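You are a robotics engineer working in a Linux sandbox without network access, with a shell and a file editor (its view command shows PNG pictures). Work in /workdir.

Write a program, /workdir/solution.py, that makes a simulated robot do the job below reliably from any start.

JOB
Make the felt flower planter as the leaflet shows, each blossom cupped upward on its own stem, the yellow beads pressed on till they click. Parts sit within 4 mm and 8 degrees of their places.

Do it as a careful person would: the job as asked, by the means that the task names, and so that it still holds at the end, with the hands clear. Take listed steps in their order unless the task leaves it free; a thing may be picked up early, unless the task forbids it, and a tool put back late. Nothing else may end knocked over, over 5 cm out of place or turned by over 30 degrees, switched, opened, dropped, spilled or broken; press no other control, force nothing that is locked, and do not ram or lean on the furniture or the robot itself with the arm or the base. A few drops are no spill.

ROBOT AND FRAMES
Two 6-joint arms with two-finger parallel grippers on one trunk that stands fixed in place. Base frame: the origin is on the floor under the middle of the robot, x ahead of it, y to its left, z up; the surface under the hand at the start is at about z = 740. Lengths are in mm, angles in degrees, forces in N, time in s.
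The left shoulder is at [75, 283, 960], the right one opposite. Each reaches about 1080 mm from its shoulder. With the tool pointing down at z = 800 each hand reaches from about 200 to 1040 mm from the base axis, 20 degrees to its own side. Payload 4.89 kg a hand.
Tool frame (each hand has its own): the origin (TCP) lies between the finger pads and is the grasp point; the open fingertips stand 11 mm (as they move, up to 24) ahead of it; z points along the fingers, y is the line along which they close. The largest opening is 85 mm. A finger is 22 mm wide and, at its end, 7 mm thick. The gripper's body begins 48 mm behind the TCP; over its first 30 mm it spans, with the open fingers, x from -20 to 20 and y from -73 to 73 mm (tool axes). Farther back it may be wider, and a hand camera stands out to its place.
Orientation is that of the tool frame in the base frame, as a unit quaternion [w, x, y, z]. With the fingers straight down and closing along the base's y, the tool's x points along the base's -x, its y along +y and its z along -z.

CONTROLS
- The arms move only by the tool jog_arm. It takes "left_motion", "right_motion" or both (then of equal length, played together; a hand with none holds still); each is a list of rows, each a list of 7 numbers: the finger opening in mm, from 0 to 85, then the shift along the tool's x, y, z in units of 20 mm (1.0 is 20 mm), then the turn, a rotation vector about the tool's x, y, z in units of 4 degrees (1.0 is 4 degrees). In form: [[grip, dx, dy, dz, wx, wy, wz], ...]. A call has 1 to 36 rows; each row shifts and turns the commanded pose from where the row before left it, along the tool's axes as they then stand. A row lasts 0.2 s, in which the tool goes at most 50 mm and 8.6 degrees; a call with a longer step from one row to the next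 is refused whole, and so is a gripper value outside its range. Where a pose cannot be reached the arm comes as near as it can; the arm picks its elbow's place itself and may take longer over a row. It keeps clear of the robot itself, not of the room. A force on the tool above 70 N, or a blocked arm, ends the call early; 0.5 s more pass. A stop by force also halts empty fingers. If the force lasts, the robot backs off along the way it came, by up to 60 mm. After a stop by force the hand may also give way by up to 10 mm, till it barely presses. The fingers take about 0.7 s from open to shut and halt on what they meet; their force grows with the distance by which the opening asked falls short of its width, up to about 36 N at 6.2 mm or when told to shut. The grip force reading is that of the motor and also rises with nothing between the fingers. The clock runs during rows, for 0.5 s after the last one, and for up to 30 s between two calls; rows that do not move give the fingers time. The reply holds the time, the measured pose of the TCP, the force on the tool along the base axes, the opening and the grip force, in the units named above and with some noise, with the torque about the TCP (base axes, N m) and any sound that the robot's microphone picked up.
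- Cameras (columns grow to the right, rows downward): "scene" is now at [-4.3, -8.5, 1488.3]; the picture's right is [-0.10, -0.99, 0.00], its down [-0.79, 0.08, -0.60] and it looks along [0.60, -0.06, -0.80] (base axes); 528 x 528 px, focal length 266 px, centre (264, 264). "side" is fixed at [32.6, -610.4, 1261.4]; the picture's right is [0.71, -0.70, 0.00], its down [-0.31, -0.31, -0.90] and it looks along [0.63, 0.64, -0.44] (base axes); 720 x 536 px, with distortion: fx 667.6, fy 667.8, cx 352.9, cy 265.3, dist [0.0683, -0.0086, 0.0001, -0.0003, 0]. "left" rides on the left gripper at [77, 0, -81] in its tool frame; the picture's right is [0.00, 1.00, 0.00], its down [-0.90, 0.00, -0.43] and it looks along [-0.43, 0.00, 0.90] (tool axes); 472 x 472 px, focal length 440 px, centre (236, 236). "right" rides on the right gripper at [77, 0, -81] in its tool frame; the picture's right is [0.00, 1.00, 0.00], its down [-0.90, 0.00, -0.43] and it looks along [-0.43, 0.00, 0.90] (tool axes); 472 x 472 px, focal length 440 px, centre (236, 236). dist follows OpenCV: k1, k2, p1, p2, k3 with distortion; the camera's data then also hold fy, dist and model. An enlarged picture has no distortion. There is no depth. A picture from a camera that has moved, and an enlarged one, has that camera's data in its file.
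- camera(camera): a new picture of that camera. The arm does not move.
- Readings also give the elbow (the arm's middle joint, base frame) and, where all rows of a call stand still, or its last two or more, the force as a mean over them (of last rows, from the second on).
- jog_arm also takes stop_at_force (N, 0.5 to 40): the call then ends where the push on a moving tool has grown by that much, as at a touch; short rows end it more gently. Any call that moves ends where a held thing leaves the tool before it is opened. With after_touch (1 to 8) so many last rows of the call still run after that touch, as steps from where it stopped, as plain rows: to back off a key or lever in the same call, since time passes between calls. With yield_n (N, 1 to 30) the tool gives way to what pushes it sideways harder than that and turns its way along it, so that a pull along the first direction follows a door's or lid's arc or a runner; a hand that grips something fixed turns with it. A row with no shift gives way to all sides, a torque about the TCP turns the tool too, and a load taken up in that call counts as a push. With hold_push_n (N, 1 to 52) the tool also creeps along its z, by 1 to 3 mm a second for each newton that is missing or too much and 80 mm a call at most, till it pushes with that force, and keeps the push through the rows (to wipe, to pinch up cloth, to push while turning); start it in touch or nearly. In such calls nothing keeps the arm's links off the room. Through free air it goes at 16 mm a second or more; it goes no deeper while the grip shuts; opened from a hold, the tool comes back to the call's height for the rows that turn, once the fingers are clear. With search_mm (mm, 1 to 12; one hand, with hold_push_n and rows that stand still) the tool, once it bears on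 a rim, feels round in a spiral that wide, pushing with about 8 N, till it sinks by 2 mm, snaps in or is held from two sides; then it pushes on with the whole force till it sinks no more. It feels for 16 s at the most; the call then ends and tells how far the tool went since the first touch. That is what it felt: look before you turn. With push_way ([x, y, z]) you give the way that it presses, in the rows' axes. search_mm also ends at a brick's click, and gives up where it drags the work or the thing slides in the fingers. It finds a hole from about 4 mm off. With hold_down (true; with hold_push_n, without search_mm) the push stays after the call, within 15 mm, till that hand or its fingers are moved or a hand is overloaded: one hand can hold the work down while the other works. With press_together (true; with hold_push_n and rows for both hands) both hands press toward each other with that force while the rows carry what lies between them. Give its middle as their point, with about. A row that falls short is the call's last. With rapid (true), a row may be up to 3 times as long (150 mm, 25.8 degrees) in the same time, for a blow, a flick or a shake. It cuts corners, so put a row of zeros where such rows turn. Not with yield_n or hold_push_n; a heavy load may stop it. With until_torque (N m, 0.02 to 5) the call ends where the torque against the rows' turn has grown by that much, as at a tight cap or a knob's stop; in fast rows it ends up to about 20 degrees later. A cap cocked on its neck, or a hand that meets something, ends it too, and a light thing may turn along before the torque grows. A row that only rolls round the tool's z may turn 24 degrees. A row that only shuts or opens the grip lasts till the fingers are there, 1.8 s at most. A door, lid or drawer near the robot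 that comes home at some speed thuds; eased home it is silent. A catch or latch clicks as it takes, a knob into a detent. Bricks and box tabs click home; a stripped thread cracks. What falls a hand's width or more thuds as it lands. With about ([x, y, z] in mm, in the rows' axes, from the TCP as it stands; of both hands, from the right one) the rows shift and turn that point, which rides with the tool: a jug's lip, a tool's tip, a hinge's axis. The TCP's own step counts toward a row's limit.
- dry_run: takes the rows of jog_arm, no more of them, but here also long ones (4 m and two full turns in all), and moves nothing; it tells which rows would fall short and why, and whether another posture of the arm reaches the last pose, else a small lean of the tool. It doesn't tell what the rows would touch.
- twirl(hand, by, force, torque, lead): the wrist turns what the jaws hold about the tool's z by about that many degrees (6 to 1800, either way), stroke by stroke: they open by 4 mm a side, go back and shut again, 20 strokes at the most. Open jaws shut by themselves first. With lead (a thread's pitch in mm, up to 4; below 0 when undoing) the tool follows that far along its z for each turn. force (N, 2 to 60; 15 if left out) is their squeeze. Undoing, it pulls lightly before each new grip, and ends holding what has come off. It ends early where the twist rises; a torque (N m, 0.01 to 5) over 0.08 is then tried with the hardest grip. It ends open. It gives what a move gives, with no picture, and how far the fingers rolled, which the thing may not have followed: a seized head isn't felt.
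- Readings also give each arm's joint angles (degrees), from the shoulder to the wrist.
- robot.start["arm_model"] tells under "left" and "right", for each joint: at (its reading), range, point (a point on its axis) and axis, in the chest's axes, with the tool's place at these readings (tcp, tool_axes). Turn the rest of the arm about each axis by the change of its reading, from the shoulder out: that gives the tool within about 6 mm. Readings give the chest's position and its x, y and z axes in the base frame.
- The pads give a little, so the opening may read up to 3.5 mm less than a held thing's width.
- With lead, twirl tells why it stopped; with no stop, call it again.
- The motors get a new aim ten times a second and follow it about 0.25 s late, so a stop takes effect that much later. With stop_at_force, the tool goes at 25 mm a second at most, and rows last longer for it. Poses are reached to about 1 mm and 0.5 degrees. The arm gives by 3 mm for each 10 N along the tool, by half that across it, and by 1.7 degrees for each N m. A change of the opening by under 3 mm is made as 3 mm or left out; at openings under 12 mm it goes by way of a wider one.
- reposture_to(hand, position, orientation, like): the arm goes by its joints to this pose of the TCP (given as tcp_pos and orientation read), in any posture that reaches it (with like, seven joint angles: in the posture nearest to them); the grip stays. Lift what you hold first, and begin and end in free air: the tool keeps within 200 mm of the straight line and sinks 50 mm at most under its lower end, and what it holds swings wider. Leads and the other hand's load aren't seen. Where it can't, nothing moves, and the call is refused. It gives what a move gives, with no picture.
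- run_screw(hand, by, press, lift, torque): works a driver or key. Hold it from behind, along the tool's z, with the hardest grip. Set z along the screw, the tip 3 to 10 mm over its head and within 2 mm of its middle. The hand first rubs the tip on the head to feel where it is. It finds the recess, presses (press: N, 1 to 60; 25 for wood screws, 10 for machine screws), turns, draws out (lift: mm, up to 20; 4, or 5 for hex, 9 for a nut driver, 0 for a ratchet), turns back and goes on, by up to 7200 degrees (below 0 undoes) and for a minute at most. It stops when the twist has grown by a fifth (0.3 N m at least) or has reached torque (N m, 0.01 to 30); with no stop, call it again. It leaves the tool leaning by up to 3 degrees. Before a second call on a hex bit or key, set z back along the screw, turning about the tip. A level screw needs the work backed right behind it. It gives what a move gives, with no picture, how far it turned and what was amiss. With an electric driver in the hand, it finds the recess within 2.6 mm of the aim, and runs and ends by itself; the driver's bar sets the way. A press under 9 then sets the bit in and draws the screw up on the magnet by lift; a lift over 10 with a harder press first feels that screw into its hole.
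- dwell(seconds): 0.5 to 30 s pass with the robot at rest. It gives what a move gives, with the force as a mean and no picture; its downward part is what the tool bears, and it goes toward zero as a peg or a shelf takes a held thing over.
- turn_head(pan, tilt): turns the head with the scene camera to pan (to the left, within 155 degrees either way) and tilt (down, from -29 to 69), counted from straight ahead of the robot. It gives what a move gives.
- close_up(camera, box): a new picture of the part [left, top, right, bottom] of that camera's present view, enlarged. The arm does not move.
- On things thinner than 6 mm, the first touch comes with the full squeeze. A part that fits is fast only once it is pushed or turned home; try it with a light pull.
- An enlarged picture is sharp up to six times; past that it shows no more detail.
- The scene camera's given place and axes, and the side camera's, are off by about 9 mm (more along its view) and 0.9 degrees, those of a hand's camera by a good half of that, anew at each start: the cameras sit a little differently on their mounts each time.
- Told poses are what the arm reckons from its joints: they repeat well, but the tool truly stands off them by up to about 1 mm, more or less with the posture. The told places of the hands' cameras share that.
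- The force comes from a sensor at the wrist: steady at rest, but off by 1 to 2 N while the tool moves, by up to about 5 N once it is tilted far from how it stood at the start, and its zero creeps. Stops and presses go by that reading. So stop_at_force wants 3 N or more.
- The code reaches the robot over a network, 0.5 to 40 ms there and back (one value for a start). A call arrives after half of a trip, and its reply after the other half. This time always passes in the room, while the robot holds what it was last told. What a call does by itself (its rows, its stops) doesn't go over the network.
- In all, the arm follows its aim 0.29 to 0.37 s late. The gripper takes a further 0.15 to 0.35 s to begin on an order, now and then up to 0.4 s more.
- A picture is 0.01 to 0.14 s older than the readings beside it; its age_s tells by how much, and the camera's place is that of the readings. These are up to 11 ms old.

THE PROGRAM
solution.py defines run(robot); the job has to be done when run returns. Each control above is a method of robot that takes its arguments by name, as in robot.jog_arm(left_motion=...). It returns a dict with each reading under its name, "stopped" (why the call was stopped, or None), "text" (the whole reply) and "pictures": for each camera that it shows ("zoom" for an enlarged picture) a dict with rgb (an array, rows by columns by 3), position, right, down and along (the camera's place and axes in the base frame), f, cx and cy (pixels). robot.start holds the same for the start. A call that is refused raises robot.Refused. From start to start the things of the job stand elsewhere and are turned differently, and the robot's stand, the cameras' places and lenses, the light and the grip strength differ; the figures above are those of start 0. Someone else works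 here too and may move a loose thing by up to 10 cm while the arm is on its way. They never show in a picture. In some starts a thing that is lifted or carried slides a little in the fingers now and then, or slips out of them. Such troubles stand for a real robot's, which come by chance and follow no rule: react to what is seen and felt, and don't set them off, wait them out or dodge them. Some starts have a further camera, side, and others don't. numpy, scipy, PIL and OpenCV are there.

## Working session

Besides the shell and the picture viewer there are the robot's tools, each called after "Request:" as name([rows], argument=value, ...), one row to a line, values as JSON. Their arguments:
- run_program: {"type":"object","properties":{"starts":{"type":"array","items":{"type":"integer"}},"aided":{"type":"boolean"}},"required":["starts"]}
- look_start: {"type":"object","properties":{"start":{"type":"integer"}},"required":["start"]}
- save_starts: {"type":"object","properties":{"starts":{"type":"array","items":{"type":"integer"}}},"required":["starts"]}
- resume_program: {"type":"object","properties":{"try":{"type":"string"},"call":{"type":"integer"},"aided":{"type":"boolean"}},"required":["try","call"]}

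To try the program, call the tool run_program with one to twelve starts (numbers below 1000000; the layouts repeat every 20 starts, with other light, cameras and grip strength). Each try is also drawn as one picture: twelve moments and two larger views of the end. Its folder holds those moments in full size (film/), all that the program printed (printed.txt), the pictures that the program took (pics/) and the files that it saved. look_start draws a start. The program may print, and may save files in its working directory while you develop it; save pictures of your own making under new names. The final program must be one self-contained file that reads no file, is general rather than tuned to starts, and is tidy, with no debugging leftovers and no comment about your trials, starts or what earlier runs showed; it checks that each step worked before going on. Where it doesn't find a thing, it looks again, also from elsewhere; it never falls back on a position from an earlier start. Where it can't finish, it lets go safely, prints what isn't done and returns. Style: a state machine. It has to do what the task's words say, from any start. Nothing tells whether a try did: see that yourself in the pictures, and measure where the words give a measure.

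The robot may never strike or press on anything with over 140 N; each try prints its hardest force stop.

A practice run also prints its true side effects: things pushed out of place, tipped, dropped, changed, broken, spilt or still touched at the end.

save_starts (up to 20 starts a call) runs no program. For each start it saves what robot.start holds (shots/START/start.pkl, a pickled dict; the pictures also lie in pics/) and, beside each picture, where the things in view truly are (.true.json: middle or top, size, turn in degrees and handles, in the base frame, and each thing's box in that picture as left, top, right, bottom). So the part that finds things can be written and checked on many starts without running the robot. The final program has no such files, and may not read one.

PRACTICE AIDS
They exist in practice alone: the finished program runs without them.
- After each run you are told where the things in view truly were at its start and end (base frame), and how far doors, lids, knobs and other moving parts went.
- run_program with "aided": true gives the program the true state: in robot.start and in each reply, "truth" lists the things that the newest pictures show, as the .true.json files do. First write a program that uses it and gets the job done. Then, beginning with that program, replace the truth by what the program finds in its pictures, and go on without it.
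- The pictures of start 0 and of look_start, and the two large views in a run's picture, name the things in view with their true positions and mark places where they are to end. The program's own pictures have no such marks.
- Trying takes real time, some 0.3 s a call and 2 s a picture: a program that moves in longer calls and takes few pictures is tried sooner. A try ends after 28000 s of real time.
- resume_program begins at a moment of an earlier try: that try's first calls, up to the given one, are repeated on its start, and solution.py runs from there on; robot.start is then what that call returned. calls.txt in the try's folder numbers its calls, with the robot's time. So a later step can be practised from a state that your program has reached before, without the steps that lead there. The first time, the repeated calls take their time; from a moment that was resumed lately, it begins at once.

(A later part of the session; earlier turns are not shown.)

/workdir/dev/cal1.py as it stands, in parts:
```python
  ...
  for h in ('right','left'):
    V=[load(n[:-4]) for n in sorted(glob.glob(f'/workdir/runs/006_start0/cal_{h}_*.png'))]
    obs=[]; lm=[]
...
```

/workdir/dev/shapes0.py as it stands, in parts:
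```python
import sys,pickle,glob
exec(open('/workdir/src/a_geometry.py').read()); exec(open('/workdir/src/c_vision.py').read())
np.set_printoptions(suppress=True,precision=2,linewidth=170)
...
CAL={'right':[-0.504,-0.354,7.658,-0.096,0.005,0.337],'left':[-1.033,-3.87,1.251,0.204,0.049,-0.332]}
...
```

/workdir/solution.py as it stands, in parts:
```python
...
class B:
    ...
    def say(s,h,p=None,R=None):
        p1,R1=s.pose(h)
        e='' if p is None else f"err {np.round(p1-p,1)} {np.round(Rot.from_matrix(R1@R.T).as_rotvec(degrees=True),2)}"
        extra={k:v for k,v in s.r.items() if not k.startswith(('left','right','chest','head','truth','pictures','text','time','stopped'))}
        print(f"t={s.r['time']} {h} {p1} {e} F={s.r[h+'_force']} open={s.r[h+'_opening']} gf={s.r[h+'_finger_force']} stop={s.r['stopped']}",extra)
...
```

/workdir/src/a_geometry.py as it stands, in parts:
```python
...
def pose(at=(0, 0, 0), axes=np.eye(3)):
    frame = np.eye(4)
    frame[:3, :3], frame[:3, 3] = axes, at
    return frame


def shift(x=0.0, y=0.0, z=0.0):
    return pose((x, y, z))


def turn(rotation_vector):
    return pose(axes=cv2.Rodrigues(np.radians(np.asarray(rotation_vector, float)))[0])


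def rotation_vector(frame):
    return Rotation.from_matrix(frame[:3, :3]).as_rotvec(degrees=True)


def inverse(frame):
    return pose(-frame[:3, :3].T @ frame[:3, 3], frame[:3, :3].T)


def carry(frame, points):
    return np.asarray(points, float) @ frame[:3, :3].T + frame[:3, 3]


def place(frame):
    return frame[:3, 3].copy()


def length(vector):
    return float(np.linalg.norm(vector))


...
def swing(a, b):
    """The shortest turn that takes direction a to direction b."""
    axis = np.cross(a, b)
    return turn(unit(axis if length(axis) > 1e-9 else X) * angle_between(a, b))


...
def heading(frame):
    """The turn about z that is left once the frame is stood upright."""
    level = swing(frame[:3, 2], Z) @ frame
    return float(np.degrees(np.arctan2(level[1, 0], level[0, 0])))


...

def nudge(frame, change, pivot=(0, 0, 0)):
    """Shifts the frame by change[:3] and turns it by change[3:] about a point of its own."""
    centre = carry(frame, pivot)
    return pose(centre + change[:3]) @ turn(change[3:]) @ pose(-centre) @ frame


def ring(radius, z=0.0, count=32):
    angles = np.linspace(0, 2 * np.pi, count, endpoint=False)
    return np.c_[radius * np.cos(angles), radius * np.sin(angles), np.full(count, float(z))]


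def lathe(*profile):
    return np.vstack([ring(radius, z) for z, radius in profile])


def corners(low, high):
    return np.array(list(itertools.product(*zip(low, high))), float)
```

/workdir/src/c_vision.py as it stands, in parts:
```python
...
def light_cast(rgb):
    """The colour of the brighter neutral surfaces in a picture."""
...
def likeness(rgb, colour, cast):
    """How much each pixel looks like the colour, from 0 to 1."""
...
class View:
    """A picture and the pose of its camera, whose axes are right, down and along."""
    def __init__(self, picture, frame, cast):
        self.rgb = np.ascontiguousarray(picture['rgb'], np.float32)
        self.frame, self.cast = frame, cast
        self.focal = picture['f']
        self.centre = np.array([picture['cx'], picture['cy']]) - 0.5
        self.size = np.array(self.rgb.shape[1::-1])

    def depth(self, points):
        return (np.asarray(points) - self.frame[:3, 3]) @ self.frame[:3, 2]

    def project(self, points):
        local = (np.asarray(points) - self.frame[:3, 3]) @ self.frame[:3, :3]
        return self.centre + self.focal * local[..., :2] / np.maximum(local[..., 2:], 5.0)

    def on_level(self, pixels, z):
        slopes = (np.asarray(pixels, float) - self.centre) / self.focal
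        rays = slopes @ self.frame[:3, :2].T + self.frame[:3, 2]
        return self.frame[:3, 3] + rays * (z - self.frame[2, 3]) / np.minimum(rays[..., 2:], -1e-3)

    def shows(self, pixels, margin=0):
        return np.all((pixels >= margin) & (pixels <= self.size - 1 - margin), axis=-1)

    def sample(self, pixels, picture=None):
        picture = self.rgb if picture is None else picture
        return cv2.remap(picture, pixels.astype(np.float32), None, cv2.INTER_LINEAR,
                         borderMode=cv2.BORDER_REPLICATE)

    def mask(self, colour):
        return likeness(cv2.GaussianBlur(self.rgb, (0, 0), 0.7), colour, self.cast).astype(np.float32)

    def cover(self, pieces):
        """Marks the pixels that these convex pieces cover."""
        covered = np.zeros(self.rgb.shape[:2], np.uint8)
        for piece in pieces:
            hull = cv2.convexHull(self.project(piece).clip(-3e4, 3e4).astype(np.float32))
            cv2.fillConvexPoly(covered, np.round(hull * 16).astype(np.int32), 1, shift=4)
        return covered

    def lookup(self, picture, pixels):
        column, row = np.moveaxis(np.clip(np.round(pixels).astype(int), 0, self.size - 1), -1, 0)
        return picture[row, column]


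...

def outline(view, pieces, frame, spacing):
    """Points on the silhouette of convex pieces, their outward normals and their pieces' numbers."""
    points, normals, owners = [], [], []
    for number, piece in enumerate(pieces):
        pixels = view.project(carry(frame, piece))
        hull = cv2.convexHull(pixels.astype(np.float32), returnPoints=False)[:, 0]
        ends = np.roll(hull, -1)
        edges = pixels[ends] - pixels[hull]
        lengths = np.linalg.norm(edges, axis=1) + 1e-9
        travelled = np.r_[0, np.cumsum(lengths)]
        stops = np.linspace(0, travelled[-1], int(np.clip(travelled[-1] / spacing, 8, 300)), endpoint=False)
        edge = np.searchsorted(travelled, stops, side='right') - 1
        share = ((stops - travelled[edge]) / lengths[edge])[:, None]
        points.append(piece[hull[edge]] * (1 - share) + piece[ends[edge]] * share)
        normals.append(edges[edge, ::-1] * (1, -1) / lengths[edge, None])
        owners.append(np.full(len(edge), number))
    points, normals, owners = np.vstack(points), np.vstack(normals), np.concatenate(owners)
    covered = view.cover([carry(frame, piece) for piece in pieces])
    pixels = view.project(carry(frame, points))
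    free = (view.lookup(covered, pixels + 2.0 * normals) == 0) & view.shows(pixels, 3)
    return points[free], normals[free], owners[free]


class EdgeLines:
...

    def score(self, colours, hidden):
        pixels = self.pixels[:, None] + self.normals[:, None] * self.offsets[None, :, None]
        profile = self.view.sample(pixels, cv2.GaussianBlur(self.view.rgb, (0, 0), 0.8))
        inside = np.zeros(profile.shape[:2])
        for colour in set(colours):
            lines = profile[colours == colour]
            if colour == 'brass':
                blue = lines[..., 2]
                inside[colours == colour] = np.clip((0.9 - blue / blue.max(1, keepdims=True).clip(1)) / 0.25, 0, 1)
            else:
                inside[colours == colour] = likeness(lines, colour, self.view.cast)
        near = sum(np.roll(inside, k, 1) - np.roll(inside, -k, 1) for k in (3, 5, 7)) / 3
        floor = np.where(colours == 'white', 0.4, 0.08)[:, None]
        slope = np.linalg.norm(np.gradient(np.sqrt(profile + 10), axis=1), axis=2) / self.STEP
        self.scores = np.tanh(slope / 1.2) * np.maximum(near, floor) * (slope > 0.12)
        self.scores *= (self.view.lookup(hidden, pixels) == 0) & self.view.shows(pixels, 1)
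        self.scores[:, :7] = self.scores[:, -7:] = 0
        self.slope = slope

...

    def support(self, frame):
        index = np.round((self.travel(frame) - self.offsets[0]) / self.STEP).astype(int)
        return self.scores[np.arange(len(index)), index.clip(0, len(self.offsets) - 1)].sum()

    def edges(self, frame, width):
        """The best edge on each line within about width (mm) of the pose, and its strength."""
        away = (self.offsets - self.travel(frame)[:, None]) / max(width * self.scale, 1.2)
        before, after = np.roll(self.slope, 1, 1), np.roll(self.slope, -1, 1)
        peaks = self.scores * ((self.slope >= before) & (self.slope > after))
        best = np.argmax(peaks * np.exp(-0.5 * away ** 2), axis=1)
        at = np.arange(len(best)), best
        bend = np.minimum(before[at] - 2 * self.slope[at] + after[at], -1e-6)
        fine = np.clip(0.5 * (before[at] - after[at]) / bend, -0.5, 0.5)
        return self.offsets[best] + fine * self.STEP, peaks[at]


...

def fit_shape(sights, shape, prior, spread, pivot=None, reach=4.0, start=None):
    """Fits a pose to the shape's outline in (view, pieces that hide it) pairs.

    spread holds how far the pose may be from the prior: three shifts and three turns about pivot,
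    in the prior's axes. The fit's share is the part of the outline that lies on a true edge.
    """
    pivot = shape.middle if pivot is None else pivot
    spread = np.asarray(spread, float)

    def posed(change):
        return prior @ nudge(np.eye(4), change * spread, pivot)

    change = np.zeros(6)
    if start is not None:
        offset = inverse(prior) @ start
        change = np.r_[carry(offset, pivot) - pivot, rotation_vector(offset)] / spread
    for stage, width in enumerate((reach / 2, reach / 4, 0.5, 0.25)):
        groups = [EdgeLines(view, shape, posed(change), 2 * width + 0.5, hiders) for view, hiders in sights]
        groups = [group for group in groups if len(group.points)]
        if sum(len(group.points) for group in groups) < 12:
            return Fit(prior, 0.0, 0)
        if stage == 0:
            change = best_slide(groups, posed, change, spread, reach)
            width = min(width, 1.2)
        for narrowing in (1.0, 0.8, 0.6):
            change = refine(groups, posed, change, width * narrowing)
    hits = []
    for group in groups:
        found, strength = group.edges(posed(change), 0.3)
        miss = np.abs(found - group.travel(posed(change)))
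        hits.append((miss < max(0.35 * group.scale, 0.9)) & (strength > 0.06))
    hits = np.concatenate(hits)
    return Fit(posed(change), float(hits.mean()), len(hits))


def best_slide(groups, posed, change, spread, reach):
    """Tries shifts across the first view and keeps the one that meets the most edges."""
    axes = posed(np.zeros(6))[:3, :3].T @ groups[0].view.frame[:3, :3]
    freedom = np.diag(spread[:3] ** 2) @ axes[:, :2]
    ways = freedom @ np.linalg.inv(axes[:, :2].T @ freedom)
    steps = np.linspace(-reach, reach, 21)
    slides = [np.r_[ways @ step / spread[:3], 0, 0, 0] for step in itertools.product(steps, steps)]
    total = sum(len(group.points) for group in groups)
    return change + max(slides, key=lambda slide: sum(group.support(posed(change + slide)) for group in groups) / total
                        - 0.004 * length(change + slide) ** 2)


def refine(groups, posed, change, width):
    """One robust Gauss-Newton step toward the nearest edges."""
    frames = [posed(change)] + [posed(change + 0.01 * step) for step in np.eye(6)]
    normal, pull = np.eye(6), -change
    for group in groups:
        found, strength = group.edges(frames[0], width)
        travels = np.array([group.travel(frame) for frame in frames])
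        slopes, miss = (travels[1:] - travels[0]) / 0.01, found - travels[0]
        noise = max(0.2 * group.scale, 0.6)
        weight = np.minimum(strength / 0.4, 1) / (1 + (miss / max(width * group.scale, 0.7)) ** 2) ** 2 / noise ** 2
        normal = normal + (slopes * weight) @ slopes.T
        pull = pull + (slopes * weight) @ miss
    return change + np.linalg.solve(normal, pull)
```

View /workdir/dev/m.png

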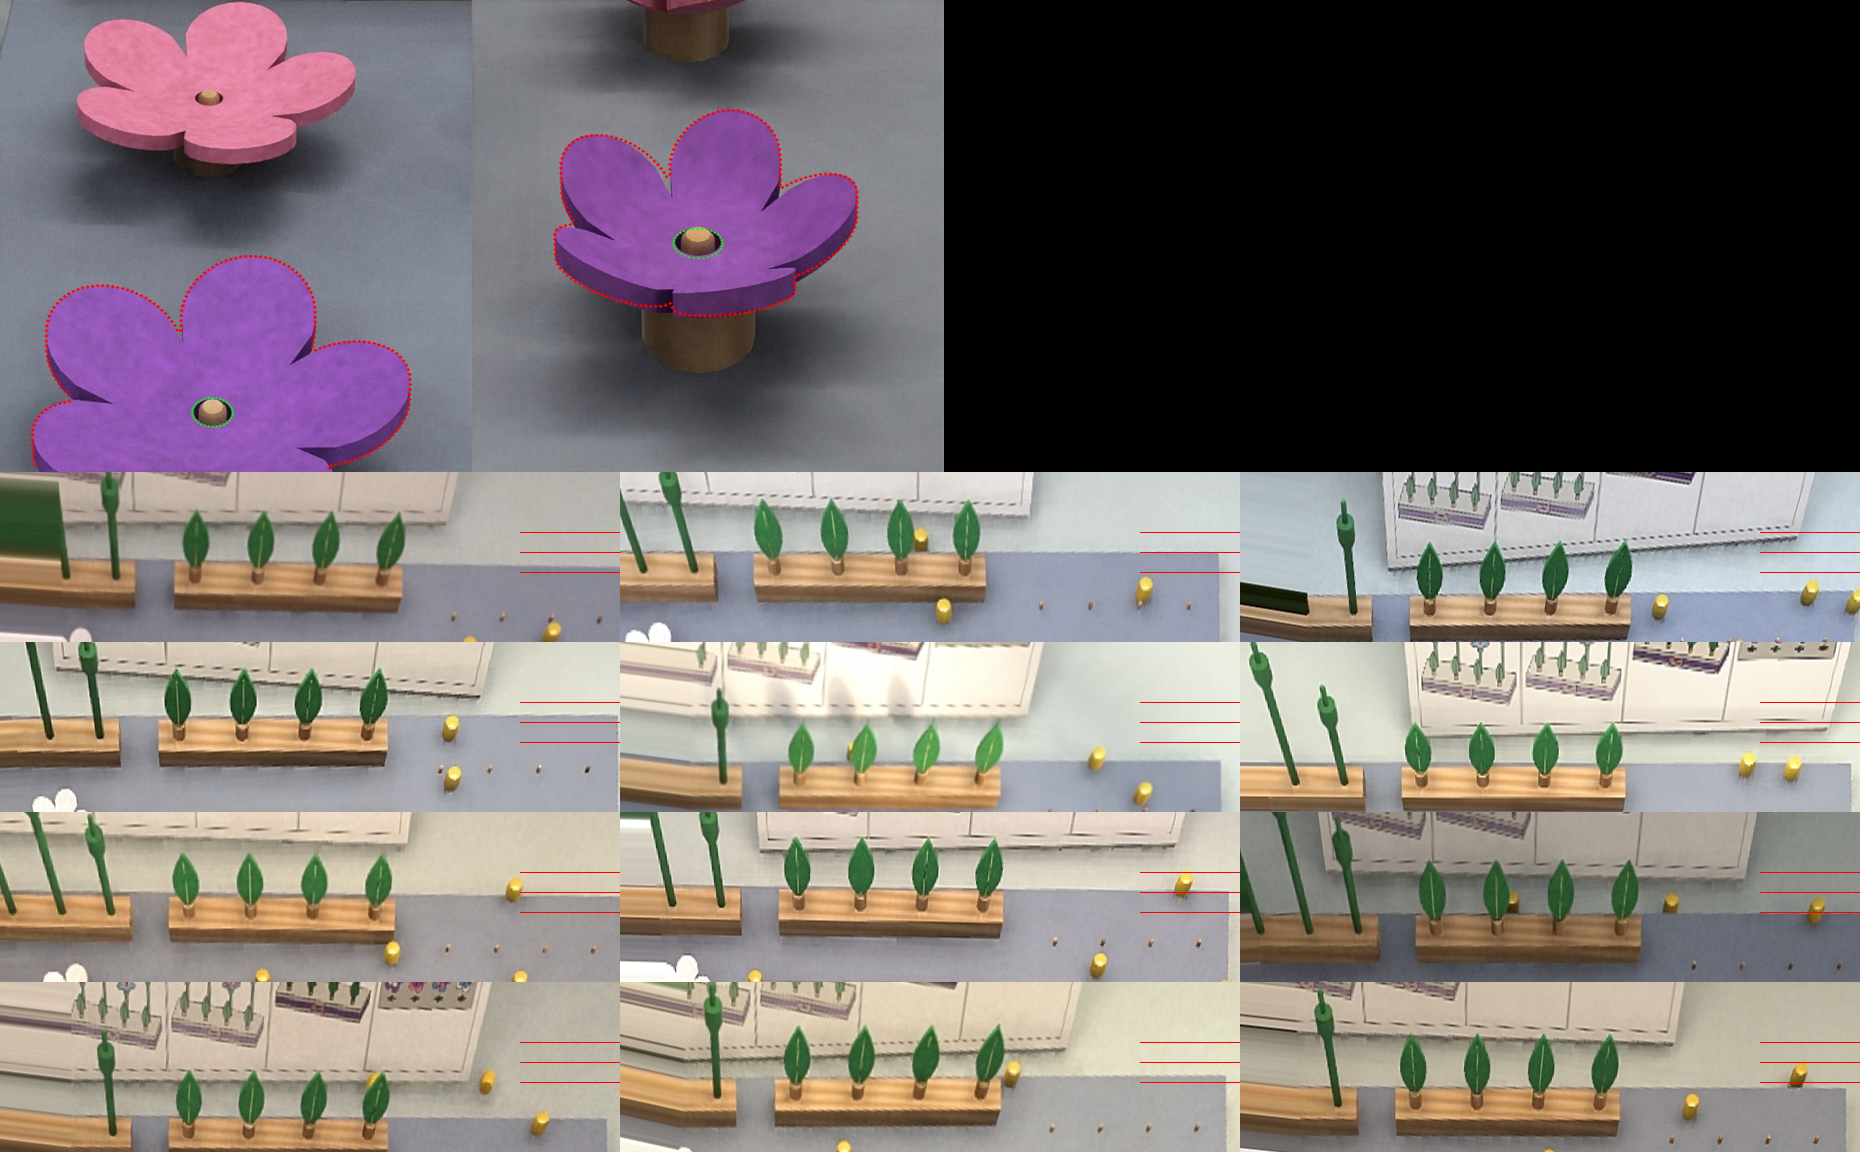

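```bash
cd /workdir; python3 - <<'E'
import sys; sys.path.insert(0,'dev')
from shapes0 import *
s=pickle.load(open('shots/0/start.pkl','rb')); x=CAL['right']
v=View(s['pictures']['right'],pose(s['right_tcp_pos'],np.diag([-1.,1,-1]))@pose((77,0,-81.7),M)@pose(x[:3])@turn(x[3:]),np.ones(3))
print(v.on_level([(243,215),(189,215),(136,215),(83,215)],754)-[555,-49.2,783.3], v.on_level([(61,267)],749.3)-[555,-49.2,783.3])
E
cat > src/b_kit.py <<'E'
# ---------------------------------------------------------------------------------------------
# The kit. Its frame lies in the middle of the planter's top, with x away from the bow.
# ---------------------------------------------------------------------------------------------

# The leaflet's flowers from left to right: stem, large blossom, small blossom.
FLOWERS = (('short', 'purple', 'white'), ('long', 'pink', 'purple'),
           ('short', 'blue', 'pink'), ('long', 'white', 'blue'))
BLOSSOM_COLOURS = ('pink', 'purple', 'blue', 'white')

COLUMNS = (105.0, 35.0, -35.0, -105.0)
LEAF_ROW, STEM_ROW = -22.0, 18.0
HOLES = np.array([(x, y, 0.0) for x in (LEAF_ROW, STEM_ROW) for y in COLUMNS])
EYELET_RADII = (5.0,) * 4 + (6.0,) * 4
TABLE_TOP, BOARD_TOP, RACK_TOP, STAND_TOP = -43.0, -34.0, -18.0, -24.0

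# Boxes (low corner, high corner), the highest first: planter, two racks, board, table.
FIXTURES = np.array([((-42.5, -140, -60), (42.5, 140, 0)),
                     ((120, -110, -60), (150, 110, RACK_TOP)),
                     ((120, 149, -60), (150, 327, RACK_TOP)),
                     ((-90, -340, -60), (170, 340, BOARD_TOP)),
                     ((-900, -1500, -200), (900, 1500, TABLE_TOP))], float)
LEAFLET_FOOT, LEAFLET_SLOPE, LEAFLET_HEIGHT = 188.0, 20.0, 280.0

# Where the board holds the parts' feet.
HOLDERS = {'leaf': [(135, y, -32.0) for y in (90, 30, -30, -90)],
           'stem': [(135, y, BOARD_TOP) for y in (310, 262, 214, 166)],
           'large': [(x, y, STAND_TOP) for x in (53, -35) for y in (291.5, 203.5)],
           'small': [(x, y, STAND_TOP) for x in (35, -40) for y in (-201, -279)]}
BEAD_PEGS = [(110, y, BOARD_TOP) for y in (-167, -212, -257, -302)]

LEAF_DEPTH, STEM_DEPTH, PIN, FELT = 14.0, 20.0, 16.0, 3.1
STEM_LENGTHS = {'short': 105.0, 'long': 140.0}
# The radius at which the petals' middles lie, a petal's radius and the cup's curvature.
PETALS = {'large': (18.4, 10.65, 0.0075), 'small': (12.3, 7.15, 0.0238)}
BLADE = ((26, 3.8), (30, 7.3), (35, 10.3), (40, 11.9), (45, 12.4), (50, 11.6), (55, 10.0), (60, 7.4),
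         (65, 4.3), (71, 0.4))
BEAD_HEIGHT, BEAD_RADIUS, BEAD_END = 14.0, 7.5, 6.2


class Shape:
    """Convex pieces with their colours, and rings on their surface that show as edges."""

    def __init__(self, pieces, colours, marks=()):
        self.pieces, self.colours, self.marks = pieces, colours, list(marks)
        heights = np.vstack(pieces)[:, 2]
        self.middle = Z * (heights.min() + heights.max()) / 2
        self.top = heights.max()
        self.points = np.vstack([piece[::2] for piece in pieces] + [np.outer(np.arange(0, self.top, 5), Z)])


def leaf_shape(sunk=False):
    blade = np.array([(x, side * half, z) for x in (-2, 2) for side in (-1, 1) for z, half in BLADE], float)
    collar = lathe((LEAF_DEPTH, 6), (25.2, 6), (26, 5.2))
    peg = lathe((0, 2), (1.5, 3), (LEAF_DEPTH, 3))
    return Shape([blade, collar] if sunk else [blade, collar, peg], ['green', 'wood', 'wood'])


def stem_shape(size, seen_from=0.0):
    top = STEM_LENGTHS[size]
    seat = top - PIN
    pin = lathe((max(seat, seen_from), 2.5), (top - 1.5, 2.5), (top, 1.5))
    if seen_from > seat:
        return Shape([pin], ['green'])
    foot = ((seen_from, 4),) if seen_from else ((0, 3), (1.5, 4))
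    return Shape([lathe(*foot, (seat - 20, 4)), lathe((seat - 20, 4), (seat - 12, 8), (seat, 8)), pin], ['green'] * 3)


def blossom_shape(kind, colour):
    middle, radius, curve = PETALS[kind]
    pieces = [lathe((1, 0.7 * middle), (FELT, 0.7 * middle))]
    for k in range(5):
        rim = carry(turn(Z * (72 * k - 90)), ring(radius) + X * middle)
        rim[:, 2] = curve * (rim ** 2).sum(1)
        pieces.append(np.vstack([rim, rim + Z * FELT]))
    return Shape(pieces, [colour] * 6, [ring(3.0, FELT + 0.1)])


def bead_shape():
    profile = (0, BEAD_END), (3.8, BEAD_RADIUS), (BEAD_HEIGHT - 3.8, BEAD_RADIUS), (BEAD_HEIGHT, BEAD_END)
    return Shape([lathe(*profile)], ['yellow'])


def eyelet_shape(number):
    return Shape([ring(EYELET_RADII[number])], ['brass'])


@dataclass(eq=False)
class Part:
    """kind is leaf, stem, large, small or bead; sort is a stem's size or a blossom's colour."""

    kind: str
    sort: str
    column: int
    frame: np.ndarray = None
    rests: str = 'loose'        # in its 'holder', 'loose', in the 'hand', or 'fitted' to the planter
    done: bool = False
    tries: int = 0

    def __post_init__(self):
        self.shape = self.seen_shape(free=True)

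    def __str__(self):
        noun = 'blossom' if self.blossom else ''
        words = (self.kind, self.sort, noun) if self.blossom else (self.sort, self.kind)
        return ' '.join(filter(None, words)) + f' of flower {self.column + 1}'

    @property
    def blossom(self):
        return self.kind in PETALS

    @property
    def colour(self):
        return self.sort if self.blossom else 'yellow' if self.kind == 'bead' else 'green'

    @property
    def period(self):
        """The turn about its axis after which the part looks the same; 0 for a round one."""
        return 72.0 if self.blossom else 180.0 if self.kind == 'leaf' else 0.0

    def seen_shape(self, free=False):
        """The shape without what is sunk in a hole."""
        sunk = not free and self.rests in ('holder', 'fitted')
        if self.kind == 'leaf':
            return leaf_shape(sunk)
        if self.kind == 'stem':
            return stem_shape(self.sort, sunk * (STEM_DEPTH if self.rests == 'fitted' else RACK_TOP - BOARD_TOP))
        return blossom_shape(self.kind, self.sort) if self.blossom else bead_shape()

    @property
    def goal(self):
        """Where the part's foot belongs, in the kit's frame."""
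        y = COLUMNS[self.column]
        if self.kind == 'leaf':
            return shift(LEAF_ROW, y, -LEAF_DEPTH)
        if self.kind == 'stem':
            return shift(STEM_ROW, y, -STEM_DEPTH)
        return shift(STEM_ROW, y, STEM_LENGTHS[FLOWERS[self.column][0]] - STEM_DEPTH - self.travel)

    @property
    def travel(self):
        """How far the part goes from where it first meets its hole or pin till it is home."""
        return {'leaf': LEAF_DEPTH, 'stem': STEM_DEPTH, 'large': PIN, 'small': PIN - FELT,
                'bead': PIN - 2 * FELT}[self.kind]

    def pieces(self):
        return [carry(self.frame, piece) for piece in self.shape.pieces]

    def middle(self):
        return carry(self.frame, self.shape.middle)


def parts_in_order():
    """The parts in the leaflet's order; within a step the low flowers come first."""
    columns = sorted(range(4), key=lambda column: STEM_LENGTHS[FLOWERS[column][0]])
    return ([Part('leaf', '', column) for column in range(4)]
            + [Part(kind, FLOWERS[column][k], column) for k, kind in enumerate(('stem', 'large', 'small'))
               for column in columns]
            + [Part('bead', '', column) for column in columns])


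E
python3 - <<'E'
s=open('/workdir/src/c_vision.py').read()
a=s.index('def outline(view'); b=s.index('    def score(self')
s=s[:a]+'''def hull_points(view, piece, frame, spacing):
    """Evenly spaced points on a convex piece's silhouette, and their outward normals in the picture."""
    pixels = view.project(carry(frame, piece))
    hull = cv2.convexHull(pixels.astype(np.float32), returnPoints=False)[:, 0]
    ends = np.roll(hull, -1)
    edges = pixels[ends] - pixels[hull]
    lengths = np.linalg.norm(edges, axis=1) + 1e-9
    travelled = np.r_[0, np.cumsum(lengths)]
    stops = np.linspace(0, travelled[-1], int(np.clip(travelled[-1] / spacing, 8, 300)), endpoint=False)
    edge = np.searchsorted(travelled, stops, side='right') - 1
    share = ((stops - travelled[edge]) / lengths[edge])[:, None]
    points = piece[hull[edge]] * (1 - share) + piece[ends[edge]] * share
    return points, edges[edge, ::-1] * (1, -1) / lengths[edge, None]


def outline(view, shape, frame, spacing):
    """Points on a shape's silhouette and marks, with their normals and colours."""
    covered = view.cover([carry(frame, piece) for piece in shape.pieces])
    found = []
    for piece, colour in [*zip(shape.pieces, shape.colours), *((mark, 'mark') for mark in shape.marks)]:
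        points, normals = hull_points(view, piece, frame, spacing)
        pixels = view.project(carry(frame, points))
        keep = view.shows(pixels, 3) & ((view.lookup(covered, pixels + 2.0 * normals) == 0) | (colour == 'mark'))
        found.append((points[keep], normals[keep], np.full(keep.sum(), colour, 'U8')))
    return [np.concatenate(column) for column in zip(*found)]


class EdgeLines:
    """Short lines across a shape's outline in one view, scored for where its edge may lie."""

    STEP = 0.5

    def __init__(self, view, shape, frame, reach, hiders):
        self.view = view
        self.scale = view.focal / view.depth(carry(frame, shape.middle))
        points, normals, colours = outline(view, shape, frame, max(2.0, 0.5 * self.scale))
        pixels = view.project(carry(frame, points))
        hidden = cv2.dilate(view.cover(hiders), np.ones((5, 5), np.uint8))
        free = view.lookup(hidden, pixels) == 0
        self.points, self.normals, self.pixels = points[free], normals[free], pixels[free]
        count = int(np.ceil((reach * self.scale + 4) / self.STEP))
        self.offsets = np.arange(-count, count + 1) * self.STEP
        if len(self.points):
            self.score(colours[free], hidden)

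'''+s[b:]
s=s.replace("""            else:
                inside[colours == colour] = likeness""","""            elif colour != 'mark':
                inside[colours == colour] = likeness""")
s=s.replace("np.where(colours == 'white', 0.4, 0.08)","np.where(np.isin(colours, ('white', 'mark')), 0.4, 0.08)")
s=s.replace("profile = self.view.sample(pixels, cv2.GaussianBlur(self.view.rgb, (0, 0), 0.8))","profile = self.view.sample(pixels, self.view.rgb)")
s=s.replace("self.rgb = np.ascontiguousarray(picture['rgb'], np.float32)","self.rgb = cv2.GaussianBlur(np.ascontiguousarray(picture['rgb'], np.float32), (0, 0), 0.8)")
s=s.replace("return likeness(cv2.GaussianBlur(self.rgb, (0, 0), 0.7), colour, self.cast)","return likeness(self.rgb, colour, self.cast)")
s=s.replace("""    def sample(self, pixels, picture=None):
        picture = self.rgb if picture is None else picture
        return cv2.remap(picture, pixels.astype(np.float32), None, cv2.INTER_LINEAR,
                         borderMode=cv2.BORDER_REPLICATE)
""","""    @staticmethod
    def sample(pixels, picture):
        return cv2.remap(picture, pixels.astype(np.float32), None, cv2.INTER_LINEAR)
""")
a=s.index('def fit_shape'); b=s.index('    for stage, width')
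s=s[:a]+'''def fit_shape(sights, shape, prior, spread, pivot=None, axes=None, reach=4.0):
    """Fits a pose to the shape's outline in (view, pieces that hide it) pairs.

    spread holds how far the pose may be from the prior: three shifts along the axes and three turns
    about them, round the shape's point pivot. The fit's share is the part of the outline that lies
    on a true edge.
    """
    centre = carry(prior, shape.middle if pivot is None else pivot)
    axes = np.eye(3) if axes is None else axes
    shifts, turns = axes * spread[:3], axes * spread[3:]
    about_centre = pose(-centre) @ prior

    def posed(change):
        return pose(centre + shifts @ change[:3]) @ turn(turns @ change[3:]) @ about_centre

    change = np.zeros(6)
'''+s[b:]
s=s.replace("change = best_slide(groups, posed, change, spread, reach)","change = best_slide(groups, posed, shifts, reach)")
a=s.index('def best_slide'); b=s.index('def refine')
s=s[:a]+'''def best_slide(groups, posed, shifts, reach):
    """Tries shifts across the first view and keeps the one that meets the most edges."""
    ways = np.linalg.pinv(groups[0].view.frame[:3, :2].T @ shifts)
    steps = np.linspace(-reach, reach, 17)
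    slides = [np.r_[ways @ step, 0, 0, 0] for step in itertools.product(steps, steps)]
    total = sum(len(group.points) for group in groups)

    def worth(slide):
        frame = posed(slide)
        return sum(group.support(frame, reach / 16) for group in groups) / total - 0.004 * slide @ slide

    return max(slides, key=worth)


'''+s[b:]
a=s.index('    def support'); b=s.index('    def edges')
s=s[:a]+'''    def support(self, frame, slack):
        """The sum of the best scores within slack (mm) of the pose."""
        span = int(slack * self.scale / self.STEP) + 1
        index = np.round((self.travel(frame) - self.offsets[0]) / self.STEP).astype(int)
        index = (index[:, None] + np.arange(-span, span + 1)).clip(0, len(self.offsets) - 1)
        return np.take_along_axis(self.scores, index, 1).max(1).sum()

'''+s[b:]
s=s.replace('''    hits = []
    for group in groups:
        found, strength = group.edges(posed(change), 0.3)
        miss = np.abs(found - group.travel(posed(change)))
        hits.append((miss < max(0.35 * group.scale, 0.9)) & (strength > 0.06))
    hits = np.concatenate(hits)
''','''    hits = []
    for group in groups:
        found, strength = group.edges(posed(change), 0.3)
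        miss = (found - group.travel(posed(change))) / max(0.3 * group.scale, 0.9)
        hits.append(np.exp(-0.5 * miss ** 2) * (strength > 0.04))
    hits = np.concatenate(hits)
''')
open('/workdir/src/c_vision.py','w').write(s)
s=open('/workdir/src/a_geometry.py').read()
a=s.index('def nudge'); b=s.index('def ring')
s=s[:a]+'''def upright(frame):
    """The frame at the same place and heading, stood upright."""
    return pose(place(frame)) @ turn(Z * heading(frame))


'''+s[b:]
open('/workdir/src/a_geometry.py','w').write(s)
E
cat > src/d_finding.py <<'E'
# ---------------------------------------------------------------------------------------------
# Finding the kit and calibrating a hand camera on the planter's holes
# ---------------------------------------------------------------------------------------------

def match_kit(view, around, span, cell):
    """The kit's pose that best explains the green and bright colours in the head's picture."""
    xs, ys = (np.arange(-half, half, cell) for half in np.add(span, 420))
    vivid = np.maximum.reduce([view.mask(colour) for colour in ('pink', 'purple', 'blue')])
    clues = ((vivid, STAND_TOP + 7, 9, HOLDERS['large'] + HOLDERS['small']),
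             (view.mask('green'), 18, 4, HOLDERS['leaf'] + HOLDERS['stem']),
             (view.mask('purple'), -17, 3, [(-42.5, y, 0) for y in (-125, -70, 70, 125)]))
    maps = []
    for mask, z, blur, spots in clues:
        grid = np.stack(np.broadcast_arrays(xs[:, None], ys[None], z), axis=-1) + around
        level = view.sample(view.project(grid), mask)
        peaks = cv2.GaussianBlur(level, (0, 0), blur / cell) - cv2.GaussianBlur(level, (0, 0), 4 * blur / cell)
        maps.append((peaks, np.array(spots, float)))
    edge, size = int(420 / cell), (2 * np.array(span) / cell).astype(int)
    best = (-np.inf, None)
    for yaw in np.arange(-45, 45.1, cell / 4):
        total = np.zeros(size, np.float32)
        for peaks, spots in maps:
            for i, j in np.round(carry(turn(Z * yaw), spots)[:, :2] / cell).astype(int) + edge:
                total += peaks[i:i + size[0], j:j + size[1]]
        i, j = np.unravel_index(total.argmax(), size)
        best = max(best, (total[i, j], pose(around + (xs[i + edge], ys[j + edge], 0)) @ turn(Z * yaw)),
                   key=lambda pair: pair[0])
    return best[1] if best[0] > 2.0 else None


def sort_holders(view, kit, parts):
    """Gives each part the holder on which the head's picture shows its colour or length."""
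    masks = {colour: view.mask(colour) for colour in BLOSSOM_COLOURS + ('green',)}

    def amount(colour, points):
        return view.lookup(masks[colour], view.project(carry(kit, points))).mean()

    def evidence(part, spot):
        if part.blossom:
            return amount(part.sort, ring(PETALS[part.kind][0] * 0.8, 5) + spot)
        if part.sort == 'long':
            head = np.outer(np.arange(112, 125), Z) + spot
            return max(amount('green', head + Y * aside) for aside in range(-8, 9, 2))
        return 0.0

    for kind, spots in HOLDERS.items():
        group = [part for part in parts if part.kind == kind]
        costs = [[1e-7 * (spot[1] - COLUMNS[part.column]) ** 2 - evidence(part, spot) for spot in spots]
                 for part in group]
        for row, column in zip(*linear_sum_assignment(costs)):
            group[row].frame, group[row].rests = kit @ pose(spots[column]), 'holder'


def dark_spots(view, z):
    """Where round, dark spots the size of an eyelet lie on a bright level at this height."""
    blue = view.rgb[..., 2]
    ground = cv2.morphologyEx(blue, cv2.MORPH_CLOSE, np.ones((45, 45), np.uint8))
    count, labels = cv2.connectedComponents((blue < 0.7 * ground).astype(np.uint8))
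    spots = []
    for label in np.flatnonzero(np.bincount(labels.ravel(), minlength=count)[1:] > 30) + 1:
        points = view.on_level(np.argwhere(labels == label)[:, ::-1], z)
        low, high = np.sqrt(np.linalg.eigvalsh(np.cov(points[:, :2].T)).clip(0))
        if 1.7 < low and high < min(4.2, 1.35 * low):
            spots.append(points.mean(0))
    return np.array(spots).reshape(-1, 3)


def match_holes(view, kit, reach):
    """The kit's pose shifted and turned onto the holes in the picture, or None."""
    spots, holes = dark_spots(view, kit[2, 3]), carry(kit, HOLES)
    best = (2.0, None, None)
    for spot, hole in itertools.product(spots, holes):
        if length(spot - hole) < reach:
            gaps = np.linalg.norm(holes[:, None] + spot - hole - spots, axis=2)
            near = gaps.min(1) < 12
            worth = near.sum() - 0.01 * length(spot - hole)
            best = max(best, (worth, holes[near], spots[gaps.argmin(1)[near]]), key=lambda entry: entry[0])
    _, holes, spots = best
    if holes is None:
        return None
    a, b = holes - holes.mean(0), spots - spots.mean(0)
    yaw = np.degrees(np.arctan2(np.cross(a, b)[:, 2].sum(), (a * b).sum()))
    return pose(spots.mean(0)) @ turn(Z * yaw) @ pose(-holes.mean(0)) @ kit


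def eyelet_pixels(view, kit, hiders):
    """The numbers of the holes that show well, each with the pixel of its middle."""
    found = []
    for number, hole in enumerate(HOLES):
        prior = kit @ pose(hole)
        rim = view.project(carry(prior, ring(8)))
        if view.shows(rim).all() and not view.lookup(view.cover(hiders), rim).any():
            fit = fit_shape([(view, [])], eyelet_shape(number), prior, (4, 4, 6, 0, 0, 0), reach=5)
            if fit.good:
                found.append((number, view.project(place(fit.frame))))
    return found


def solve_mount(shots, mount, kit):
    """The camera's pose on the tool and the kit's pose from (tool pose, view, eyelets) shots."""
    def unpack(x):
        return mount @ pose(x[:3]) @ turn(x[3:6]), pose(x[6:9]) @ kit @ turn(Z * x[9])

    def misses(x):
        camera, planter = unpack(x)
        errors = [x[:6] / (60, 60, 60, 6, 6, 6)]
        for tool, view, eyelets in shots:
            for number, pixel in eyelets:
                local = carry(inverse(tool @ camera) @ planter, HOLES[number])
                errors.append(local[:2] - (pixel - view.centre) / view.focal * local[2])
        return np.concatenate(errors)

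    result = least_squares(misses, least_squares(misses, np.zeros(10)).x, loss='soft_l1', f_scale=0.25)
    return (*unpack(result.x), float(np.sqrt(np.mean(result.fun[6:] ** 2))))


E
cat > src/e_arm.py <<'E'
# ---------------------------------------------------------------------------------------------
# The arms
# ---------------------------------------------------------------------------------------------

DOWN = turn(Y * 180)
CAMERA_MOUNT = shift(77, 0, -81.7) @ turn(Y * -25.5) @ turn(Z * 90)
ROW_SHIFT, ROW_TURN, ROWS_A_CALL = 20.0, 4.0, 36


class Trouble(Exception):
    """A step didn't work out and has to be tried afresh."""


def tool_pose(at, yaw=0.0, tilt=0.0):
    """The tool pointing down; tilt turns it about the closing line, raising the camera's side."""
    return pose(at) @ turn(Z * yaw) @ DOWN @ turn(Y * tilt)


def yaw_of(tool):
    return heading(tool @ DOWN)


def raised(frame, by):
    return shift(z=by) @ frame


def between(a, b, step):
    """Tool poses from a (left out) to b. The yaw never passes through a half turn."""
    ends = [np.r_[place(tool), rotation_vector(swing(-Z, tool[:3, 2])), yaw_of(tool)] for tool in (a, b)]
    way = ends[1] - ends[0]
    count = int(np.ceil(max(length(way[:3]) / step, (length(way[3:6]) + abs(way[6])) / 8.0, 1e-6)))
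    points = (ends[0] + way * k / count for k in range(1, count + 1))
    return [pose(point[:3]) @ turn(point[3:6]) @ turn(Z * point[6]) @ DOWN for point in points]


def tip_reach(opening):
    """How far the fingertips stand ahead of the tool's origin; they swing forward as they shut."""
    return float(np.sqrt(57.5 ** 2 - (opening / 2 - 5.5) ** 2)) - 33.4


def finger_boxes(opening):
    """The pads, the fingers' backs and the knuckles, as boxes in the tool's frame."""
    inner, tip = opening / 2, tip_reach(opening)
    one = np.array([((-11, inner, tip - 40), (11, inner + 7.5, tip)),
                    ((-11, inner + 7, tip - 40), (11, inner + 15, tip - 5)),
                    ((-15, inner + 2, tip - 68), (15, inner + 35, tip - 38))])
    return np.concatenate([one, np.sort(one * (1, -1, 1), axis=1)])


def hand_boxes(opening):
    """The fingers, the gripper's body, its socket, the camera and the wrist."""
    half = min(73.0, opening / 2 + 58)
    return np.concatenate([finger_boxes(opening),
                           [((-20, -half, -90), (20, half, -44)), ((-40, -40, -150), (40, 40, -78)),
                            ((-56, -20, -135), (-30, 20, -80)), ((40, -18, -130), (104, 18, -79)),
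                            ((-45, -45, -200), (45, 45, -142))]])


class Linkage:
    """An arm's joints, for telling beforehand which poses it reaches."""

    MOVING = [0, 1, 3, 4, 5, 6]

    def __init__(self, model, chest):
        self.points = carry(chest, np.array(model['point'])[self.MOVING])
        self.axes = np.array(model['axis'])[self.MOVING] @ chest[:3, :3].T
        self.rest = np.array(model['at'])[self.MOVING]
        self.limits = np.array(model['range'], float)[self.MOVING] + (3, -3)
        self.limits[2, 0], self.limits[4, 0] = 16, 12
        self.tool = chest @ pose(model['tcp'], np.array(model['tool_axes']).T)

    def forward(self, angles):
        moved, points, axes = np.eye(4), [], []
        for point, axis, angle in zip(self.points, self.axes, angles - self.rest):
            points.append(carry(moved, point))
            axes.append(moved[:3, :3] @ axis)
            link = turn(axis * angle)
            link[:3, 3] = point - link[:3, :3] @ point
            moved = moved @ link
        return moved @ self.tool, np.array(points), np.array(axes)

    def solve(self, tool):
        """The joint angles and the joints' places for a tool pose, or None out of reach."""
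        angles = self.rest.copy()
        angles[5] += self.axes[5, 2] * (yaw_of(tool) - yaw_of(self.tool))
        for _ in range(25):
            now, points, axes = self.forward(angles)
            miss = np.r_[place(tool) - place(now), 300 * np.radians(rotation_vector(tool @ inverse(now)))]
            if length(miss) < 1:
                inside = np.all((angles > self.limits[:, 0]) & (angles < self.limits[:, 1]))
                return (angles, points) if inside else None
            slopes = np.c_[np.cross(axes, place(now) - points), 300 * axes].T
            step = np.degrees(np.linalg.solve(slopes.T @ slopes + 100 * np.eye(6), slopes.T @ miss))
            angles += step / max(1.0, np.abs(step).max() / 25)
        return None


class Arm:
    """One arm with its gripper and camera. Its poses are in the frame that both arms share."""

    def __init__(self, robot, name):
        self.robot, self.name, self.reply = robot, name, robot.start
        chest = pose(self.reply['chest position'], np.array(self.reply['chest axes']).T)
        self.linkage = Linkage(self.reply['arm_model'][name], chest)
        self.parking = tool_pose((450, 480 if name == 'left' else -480, 1000))
        self.bias, self.mount, self.calibrated = np.eye(4), CAMERA_MOUNT, False
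        picture = self.reply['pictures'][name]
        self.cast = light_cast(picture['rgb'])
        self.whole = View(picture, np.eye(4), self.cast)
        self.grip = float(np.clip(self.opening, 0, 85))
        self.aim = self.tool
        self.load, self.hold, self.width = None, None, None

    @property
    def tool(self):
        w, x, y, z = self.reply[self.name + '_orientation']
        return self.bias @ pose(self.reply[self.name + '_tcp_pos'], Rotation.from_quat([x, y, z, w]).as_matrix())

    @property
    def opening(self):
        return self.reply[self.name + '_opening']

    @property
    def gap(self):
        """The room between the pads: the held part's width, else the opening asked."""
        return self.width if self.load else self.grip

    def jog(self, rows, **options):
        self.reply = self.robot.jog_arm(**{self.name + '_motion': [list(map(float, row)) for row in rows]}, **options)
        return self.reply['stopped']

    def follow(self, poses, touch=None):
        """Goes through the poses, one a row. With touch (N), tells whether a touch ended the move."""
        steps = [inverse(a) @ b for a, b in zip([self.aim] + poses, poses)]
        rows = [(self.grip, *place(step) / ROW_SHIFT, *rotation_vector(step) / ROW_TURN) for step in steps]
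        for first in range(0, len(rows), ROWS_A_CALL):
            stopped = self.jog(rows[first:first + ROWS_A_CALL], **({'stop_at_force': touch} if touch else {}))
            if stopped:
                self.aim = self.tool
                if touch and 'as much as was asked' in stopped:
                    return True
                raise Trouble(f'the {self.name} arm was stopped: {stopped}')
        # The arm moves in steps of about a millimetre, so its aim lies within half a step of it.
        lag = inverse(self.tool) @ poses[-1]
        self.aim = self.tool @ pose(np.clip(0.7 * place(lag), -0.5, 0.5)) @ turn(np.clip(0.7 * rotation_vector(lag), -0.2, 0.2))
        if length(place(lag)) > 6 and not touch:
            raise Trouble(f'the {self.name} arm fell short of its aim')
        return False

    def move(self, target, step=40.0, touch=None):
        return self.follow(between(self.aim, target, step), touch)

    def settle(self, target, point=(0, 0, 0)):
        """Corrects the last move till the tool's point stands over where the target puts it."""
        for _ in range(3):
            miss = (carry(target, point) - carry(self.tool, point)) * (1, 1, 0)
            if np.abs(self.tool[:3, :2].T @ miss).max() < 0.6:
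                break
            self.aim = self.tool
            self.follow([pose(miss) @ self.tool] * 2)

    def set_grip(self, opening):
        self.grip = float(np.clip(opening, 0, 85))
        if self.jog([(self.grip, 0, 0, 0, 0, 0, 0)]):
            self.aim = self.tool

    def look(self, points=None, margin=6.0):
        """A picture from the hand's camera, enlarged round the points if there are any."""
        frame = self.tool @ self.mount
        if points is None:
            return View(self.robot.camera(camera=self.name)['pictures'][self.name], frame, self.cast)
        self.whole.frame = frame
        box = self.whole.box(points, margin)
        return View(self.robot.close_up(camera=self.name, box=box)['pictures']['zoom'], frame, self.cast)

    def hiders(self):
        """What of the hand and its load stands between the camera and the table."""
        fingers = [carry(self.tool, corners(*box)) for box in finger_boxes(self.gap)]
        load = [carry(self.tool @ self.hold, piece) for piece in self.load.shape.pieces] if self.load else []
        return fingers + load

    def finger_fronts(self):
        """The fingers' sides toward the camera, which hide some of a held part."""
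        fronts = [corners((high[0] - 1, *low[1:]), high) for low, high in finger_boxes(self.gap)]
        return [carry(self.tool, front) for front in fronts]


E
python3 - <<'E'
s=open('/workdir/src/c_vision.py').read()
s=s.replace('''    @staticmethod
    def sample''','''    def box(self, points, margin):
        """A square part of the picture that shows the points with a margin (mm) round them."""
        pixels = self.project(points).clip(0, self.size)
        low, high = pixels.min(0), pixels.max(0)
        half = (high - low).max() / 2 + margin * self.focal / max(self.depth(points).mean(), 50)
        half = int(np.clip(half, self.size.min() / 12 + 1, self.size.min() / 2))
        u, v = np.clip(np.round((low + high) / 2), half, self.size - half).astype(int).tolist()
        return [u - half, v - half, u + half, v + half]

    @staticmethod
    def sample''')
open('/workdir/src/c_vision.py','w').write(s)
E
cat > dev/build.sh <<'E'
#!/bin/bash
# build.sh [tail.py ...] : joins the sources into solution.py, with optional development tails
cd /workdir; cat src/*.py "$@" > solution.py; python3 -m py_compile solution.py && wc -l solution.py
E
chmod +x dev/build.sh
cat > dev/base.py <<'E'
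import sys,pickle,glob,json,time
for _f in sorted(glob.glob('/workdir/src/*.py')): exec(compile(open(_f).read(),_f,'exec'))
np.set_printoptions(suppress=True,precision=2,linewidth=170)
def truth(i):
    t=json.load(open(f'/workdir/shots/{i}/pics/000_scene.true.json')); t=[x for x in t.values() if isinstance(x,list)][0]
    return np.array([e for e in t if e['name']=='large pink blossom'][0]['centre'])-[608,241,764]+[555,-50,783.3]
def told(c): return pose(c['position'],np.c_[c['right'],c['down'],c['along']])
E
cd dev; python3 - <<'E'
from base import *
print(CAMERA_MOUNT, tool_pose((0,0,0),0,30)[:3,:3])
for i in range(20):
    s=pickle.load(open(f'/workdir/shots/{i}/start.pkl','rb')); c=s['pictures']['scene']; t0=time.time()
    v=View(c,told(c),light_cast(c['rgb'])); k=match_kit(v,np.array([620,0,783.]),(300,400),4)
    ps=parts_in_order(); sort_holders(v,k,ps)
    print(i,place(k)-truth(i),heading(k),v.cast,''.join(str(HOLDERS[p.kind].index(min(HOLDERS[p.kind],key=lambda h:length(carry(k,h)-place(p.frame))))) for p in ps[:16]),round(time.time()-t0,2))
s=pickle.load(open(f'/workdir/shots/0/start.pkl','rb'))
for h in('right','left'):
  for mode in ('tcp','cam','avg'):
    shots=[]; kit=shift(555,-50,783)
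    for n in sorted(glob.glob(f'/workdir/runs/006_start0/cal_{h}_*.png')):
        c=pickle.load(open(n[:-4]+'.pkl','rb')); c['rgb']=cv2.imread(n)[:,:,::-1]; tool=pose(*c['pose']); t2=told(c)@inverse(CAMERA_MOUNT); d=inverse(tool)@t2
        w={'tcp':0,'cam':1,'avg':.5}[mode]; tool=tool@pose(place(d)*w)@turn(rotation_vector(d)*w)
        v=View(c,tool@CAMERA_MOUNT,np.ones(3)); k=match_holes(v,kit,30)
        if k is not None: shots.append((tool,v,eyelet_pixels(v,k,[carry(tool,corners(*b)) for b in finger_boxes(85)])))
    m,k,e=solve_mount(shots,CAMERA_MOUNT,kit); d=inverse(CAMERA_MOUNT)@m
    print(h,mode,[len(s[2]) for s in shots],place(d),rotation_vector(d),place(k),round(heading(k),2),round(e,3))
L=Linkage(s['arm_model']['right'],shift(0,0,960)); t0=time.time()
print(L.solve(tool_pose((420.2,-199.7,763.8)))[0],L.solve(tool_pose((719.8,-140.7,950.9),0,25.5))[0],L.solve(tool_pose((400,-250,815),0,-58)),L.solve(tool_pose((423,-245,910),0,-50)),time.time()-t0)
E
```

```text
[[ 114.27 -165.25  -29.3 ]
 [ 113.96 -213.6   -29.3 ]
 [ 113.66 -261.03  -29.3 ]
 [ 113.35 -308.42  -29.3 ]] [[ 169.25 -339.66  -34.  ]]
[[  0.    -0.9   -0.43  77.  ]
 [  1.     0.     0.     0.  ]
 [  0.    -0.43   0.9  -81.7 ]
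 [  0.     0.     0.     1.  ]] [[-0.87  0.   -0.5 ]
 [ 0.    1.    0.  ]
 [ 0.5   0.   -0.87]]
0 [ -3.  -10.   -0.3] -1.0 [1.02 1.   0.96] 0123031223011023 0.5
1 [  7.  -12.   -0.3] -1.0 [1.05 1.   0.96] 0123031223011023 0.25
2 [15.  18.  -0.3] 0.0 [0.98 1.   1.01] 0123031223011023 0.2
3 [-19.   -8.   -0.3] 1.0 [0.96 1.   1.05] 0123031223011023 0.22
4 [23.  -2.  -0.3] 0.0 [1.01 1.   0.95] 0123031223011023 0.21
5 [-19.    6.   -0.3] 0.0 [0.99 1.   0.98] 0123021323011023 0.22
6 [-23.   -4.   -0.3] 0.0 [1.   1.   0.96] 0123031223011023 0.21
7 [17.  -8.  -0.3] -1.0 [1.04 1.   0.91] 0123031223011023 0.21
8 [23.   2.  -0.3] -1.0 [1.02 1.   0.95] 0123031223011023 0.2
9 [ -3.  -13.   -0.3] -1.0 [1.02 1.   0.97] 0123031223011023 0.22
10 [-33.   -1.   -0.3] -1.0 [1.04 1.   0.94] 0123031223011023 0.21
11 [ 1.   6.  -0.3] 1.0 [1.02 1.   0.94] 0123031223011023 0.22
12 [-7.   6.  -0.3] -1.0 [1.03 1.   0.93] 0123031223011023 0.22
13 [  3.  -16.   -0.3] 1.0 [1.01 1.   0.97] 0123031223011023 0.22
14 [-3.  -6.  -0.3] -1.0 [1.02 1.   0.97] 0123031223011023 0.21
15 [  5.  -13.   -0.3] 0.0 [1.01 1.   0.94] 0123031223011023 0.22
16 [-3.  -6.  -0.3] 1.0 [1.02 1.   0.92] 0123031223011023 0.23
17 [-19.    6.   -0.3] 1.0 [1.03 1.   0.97] 0123031223011023 0.22
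18 [ 3.  14.  -0.3] -1.0 [1.02 1.   0.95] 0123031223011023 0.21
19 [-1.  -8.  -0.3] -1.0 [1.19 1.   0.85] 0123031223011023 0.21
right tcp [4, 6, 6, 6, 6, 8, 6, 3, 3, 5, 5] [-0.3  -1.07  9.12] [-0.18 -0.07  0.3 ] [555.09 -49.99 782.8 ] 0.04 0.171
right cam [4, 6, 6, 6, 6, 8, 5, 3, 3, 5, 5] [-0.33 -0.89  9.1 ] [-0.12 -0.03  0.23] [555.01 -49.05 782.74] 0.04 0.151
right avg [4, 6, 6, 6, 6, 8, 5, 3, 3, 5, 5] [-0.31 -0.99  9.11] [-0.15 -0.05  0.26] [555.05 -49.52 782.76] 0.04 0.134
left tcp [4, 5, 6, 5, 6, 8, 4, 2, 3, 4, 5, 5] [-1.56 -4.27  2.29] [ 0.21  0.19 -0.21] [554.98 -50.16 783.05] 0.01 0.164
left cam [4, 5, 6, 5, 6, 8, 4, 2, 4, 4, 5, 5] [-1.02 -3.93  1.71] [ 0.27  0.08 -0.27] [555.1  -49.85 783.35] -0.06 0.172
left avg [4, 5, 6, 5, 6, 8, 4, 2, 3, 4, 5, 5] [-1.26 -4.04  1.96] [ 0.25  0.13 -0.24] [555.04 -50.01 783.25] -0.03 0.135
[ 12.95  18.82 136.56 155.38  90.    12.95] [10.6  48.9  45.14 68.94 85.46  9.59] None (array([ 12.08,  11.26, 159.62, 220.26,  99.22,   7.83]), array([[  60.  , -420.  ,  960.  ],
       [  31.13, -285.05,  960.  ],
       [ 139.75, -395.79, 1376.82],
       [ 200.44, -382.76,  989.76],
       [ 173.85, -258.55,  989.75],
       [ 314.16, -244.98, 1001.34]])) 0.03087782859802246
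```

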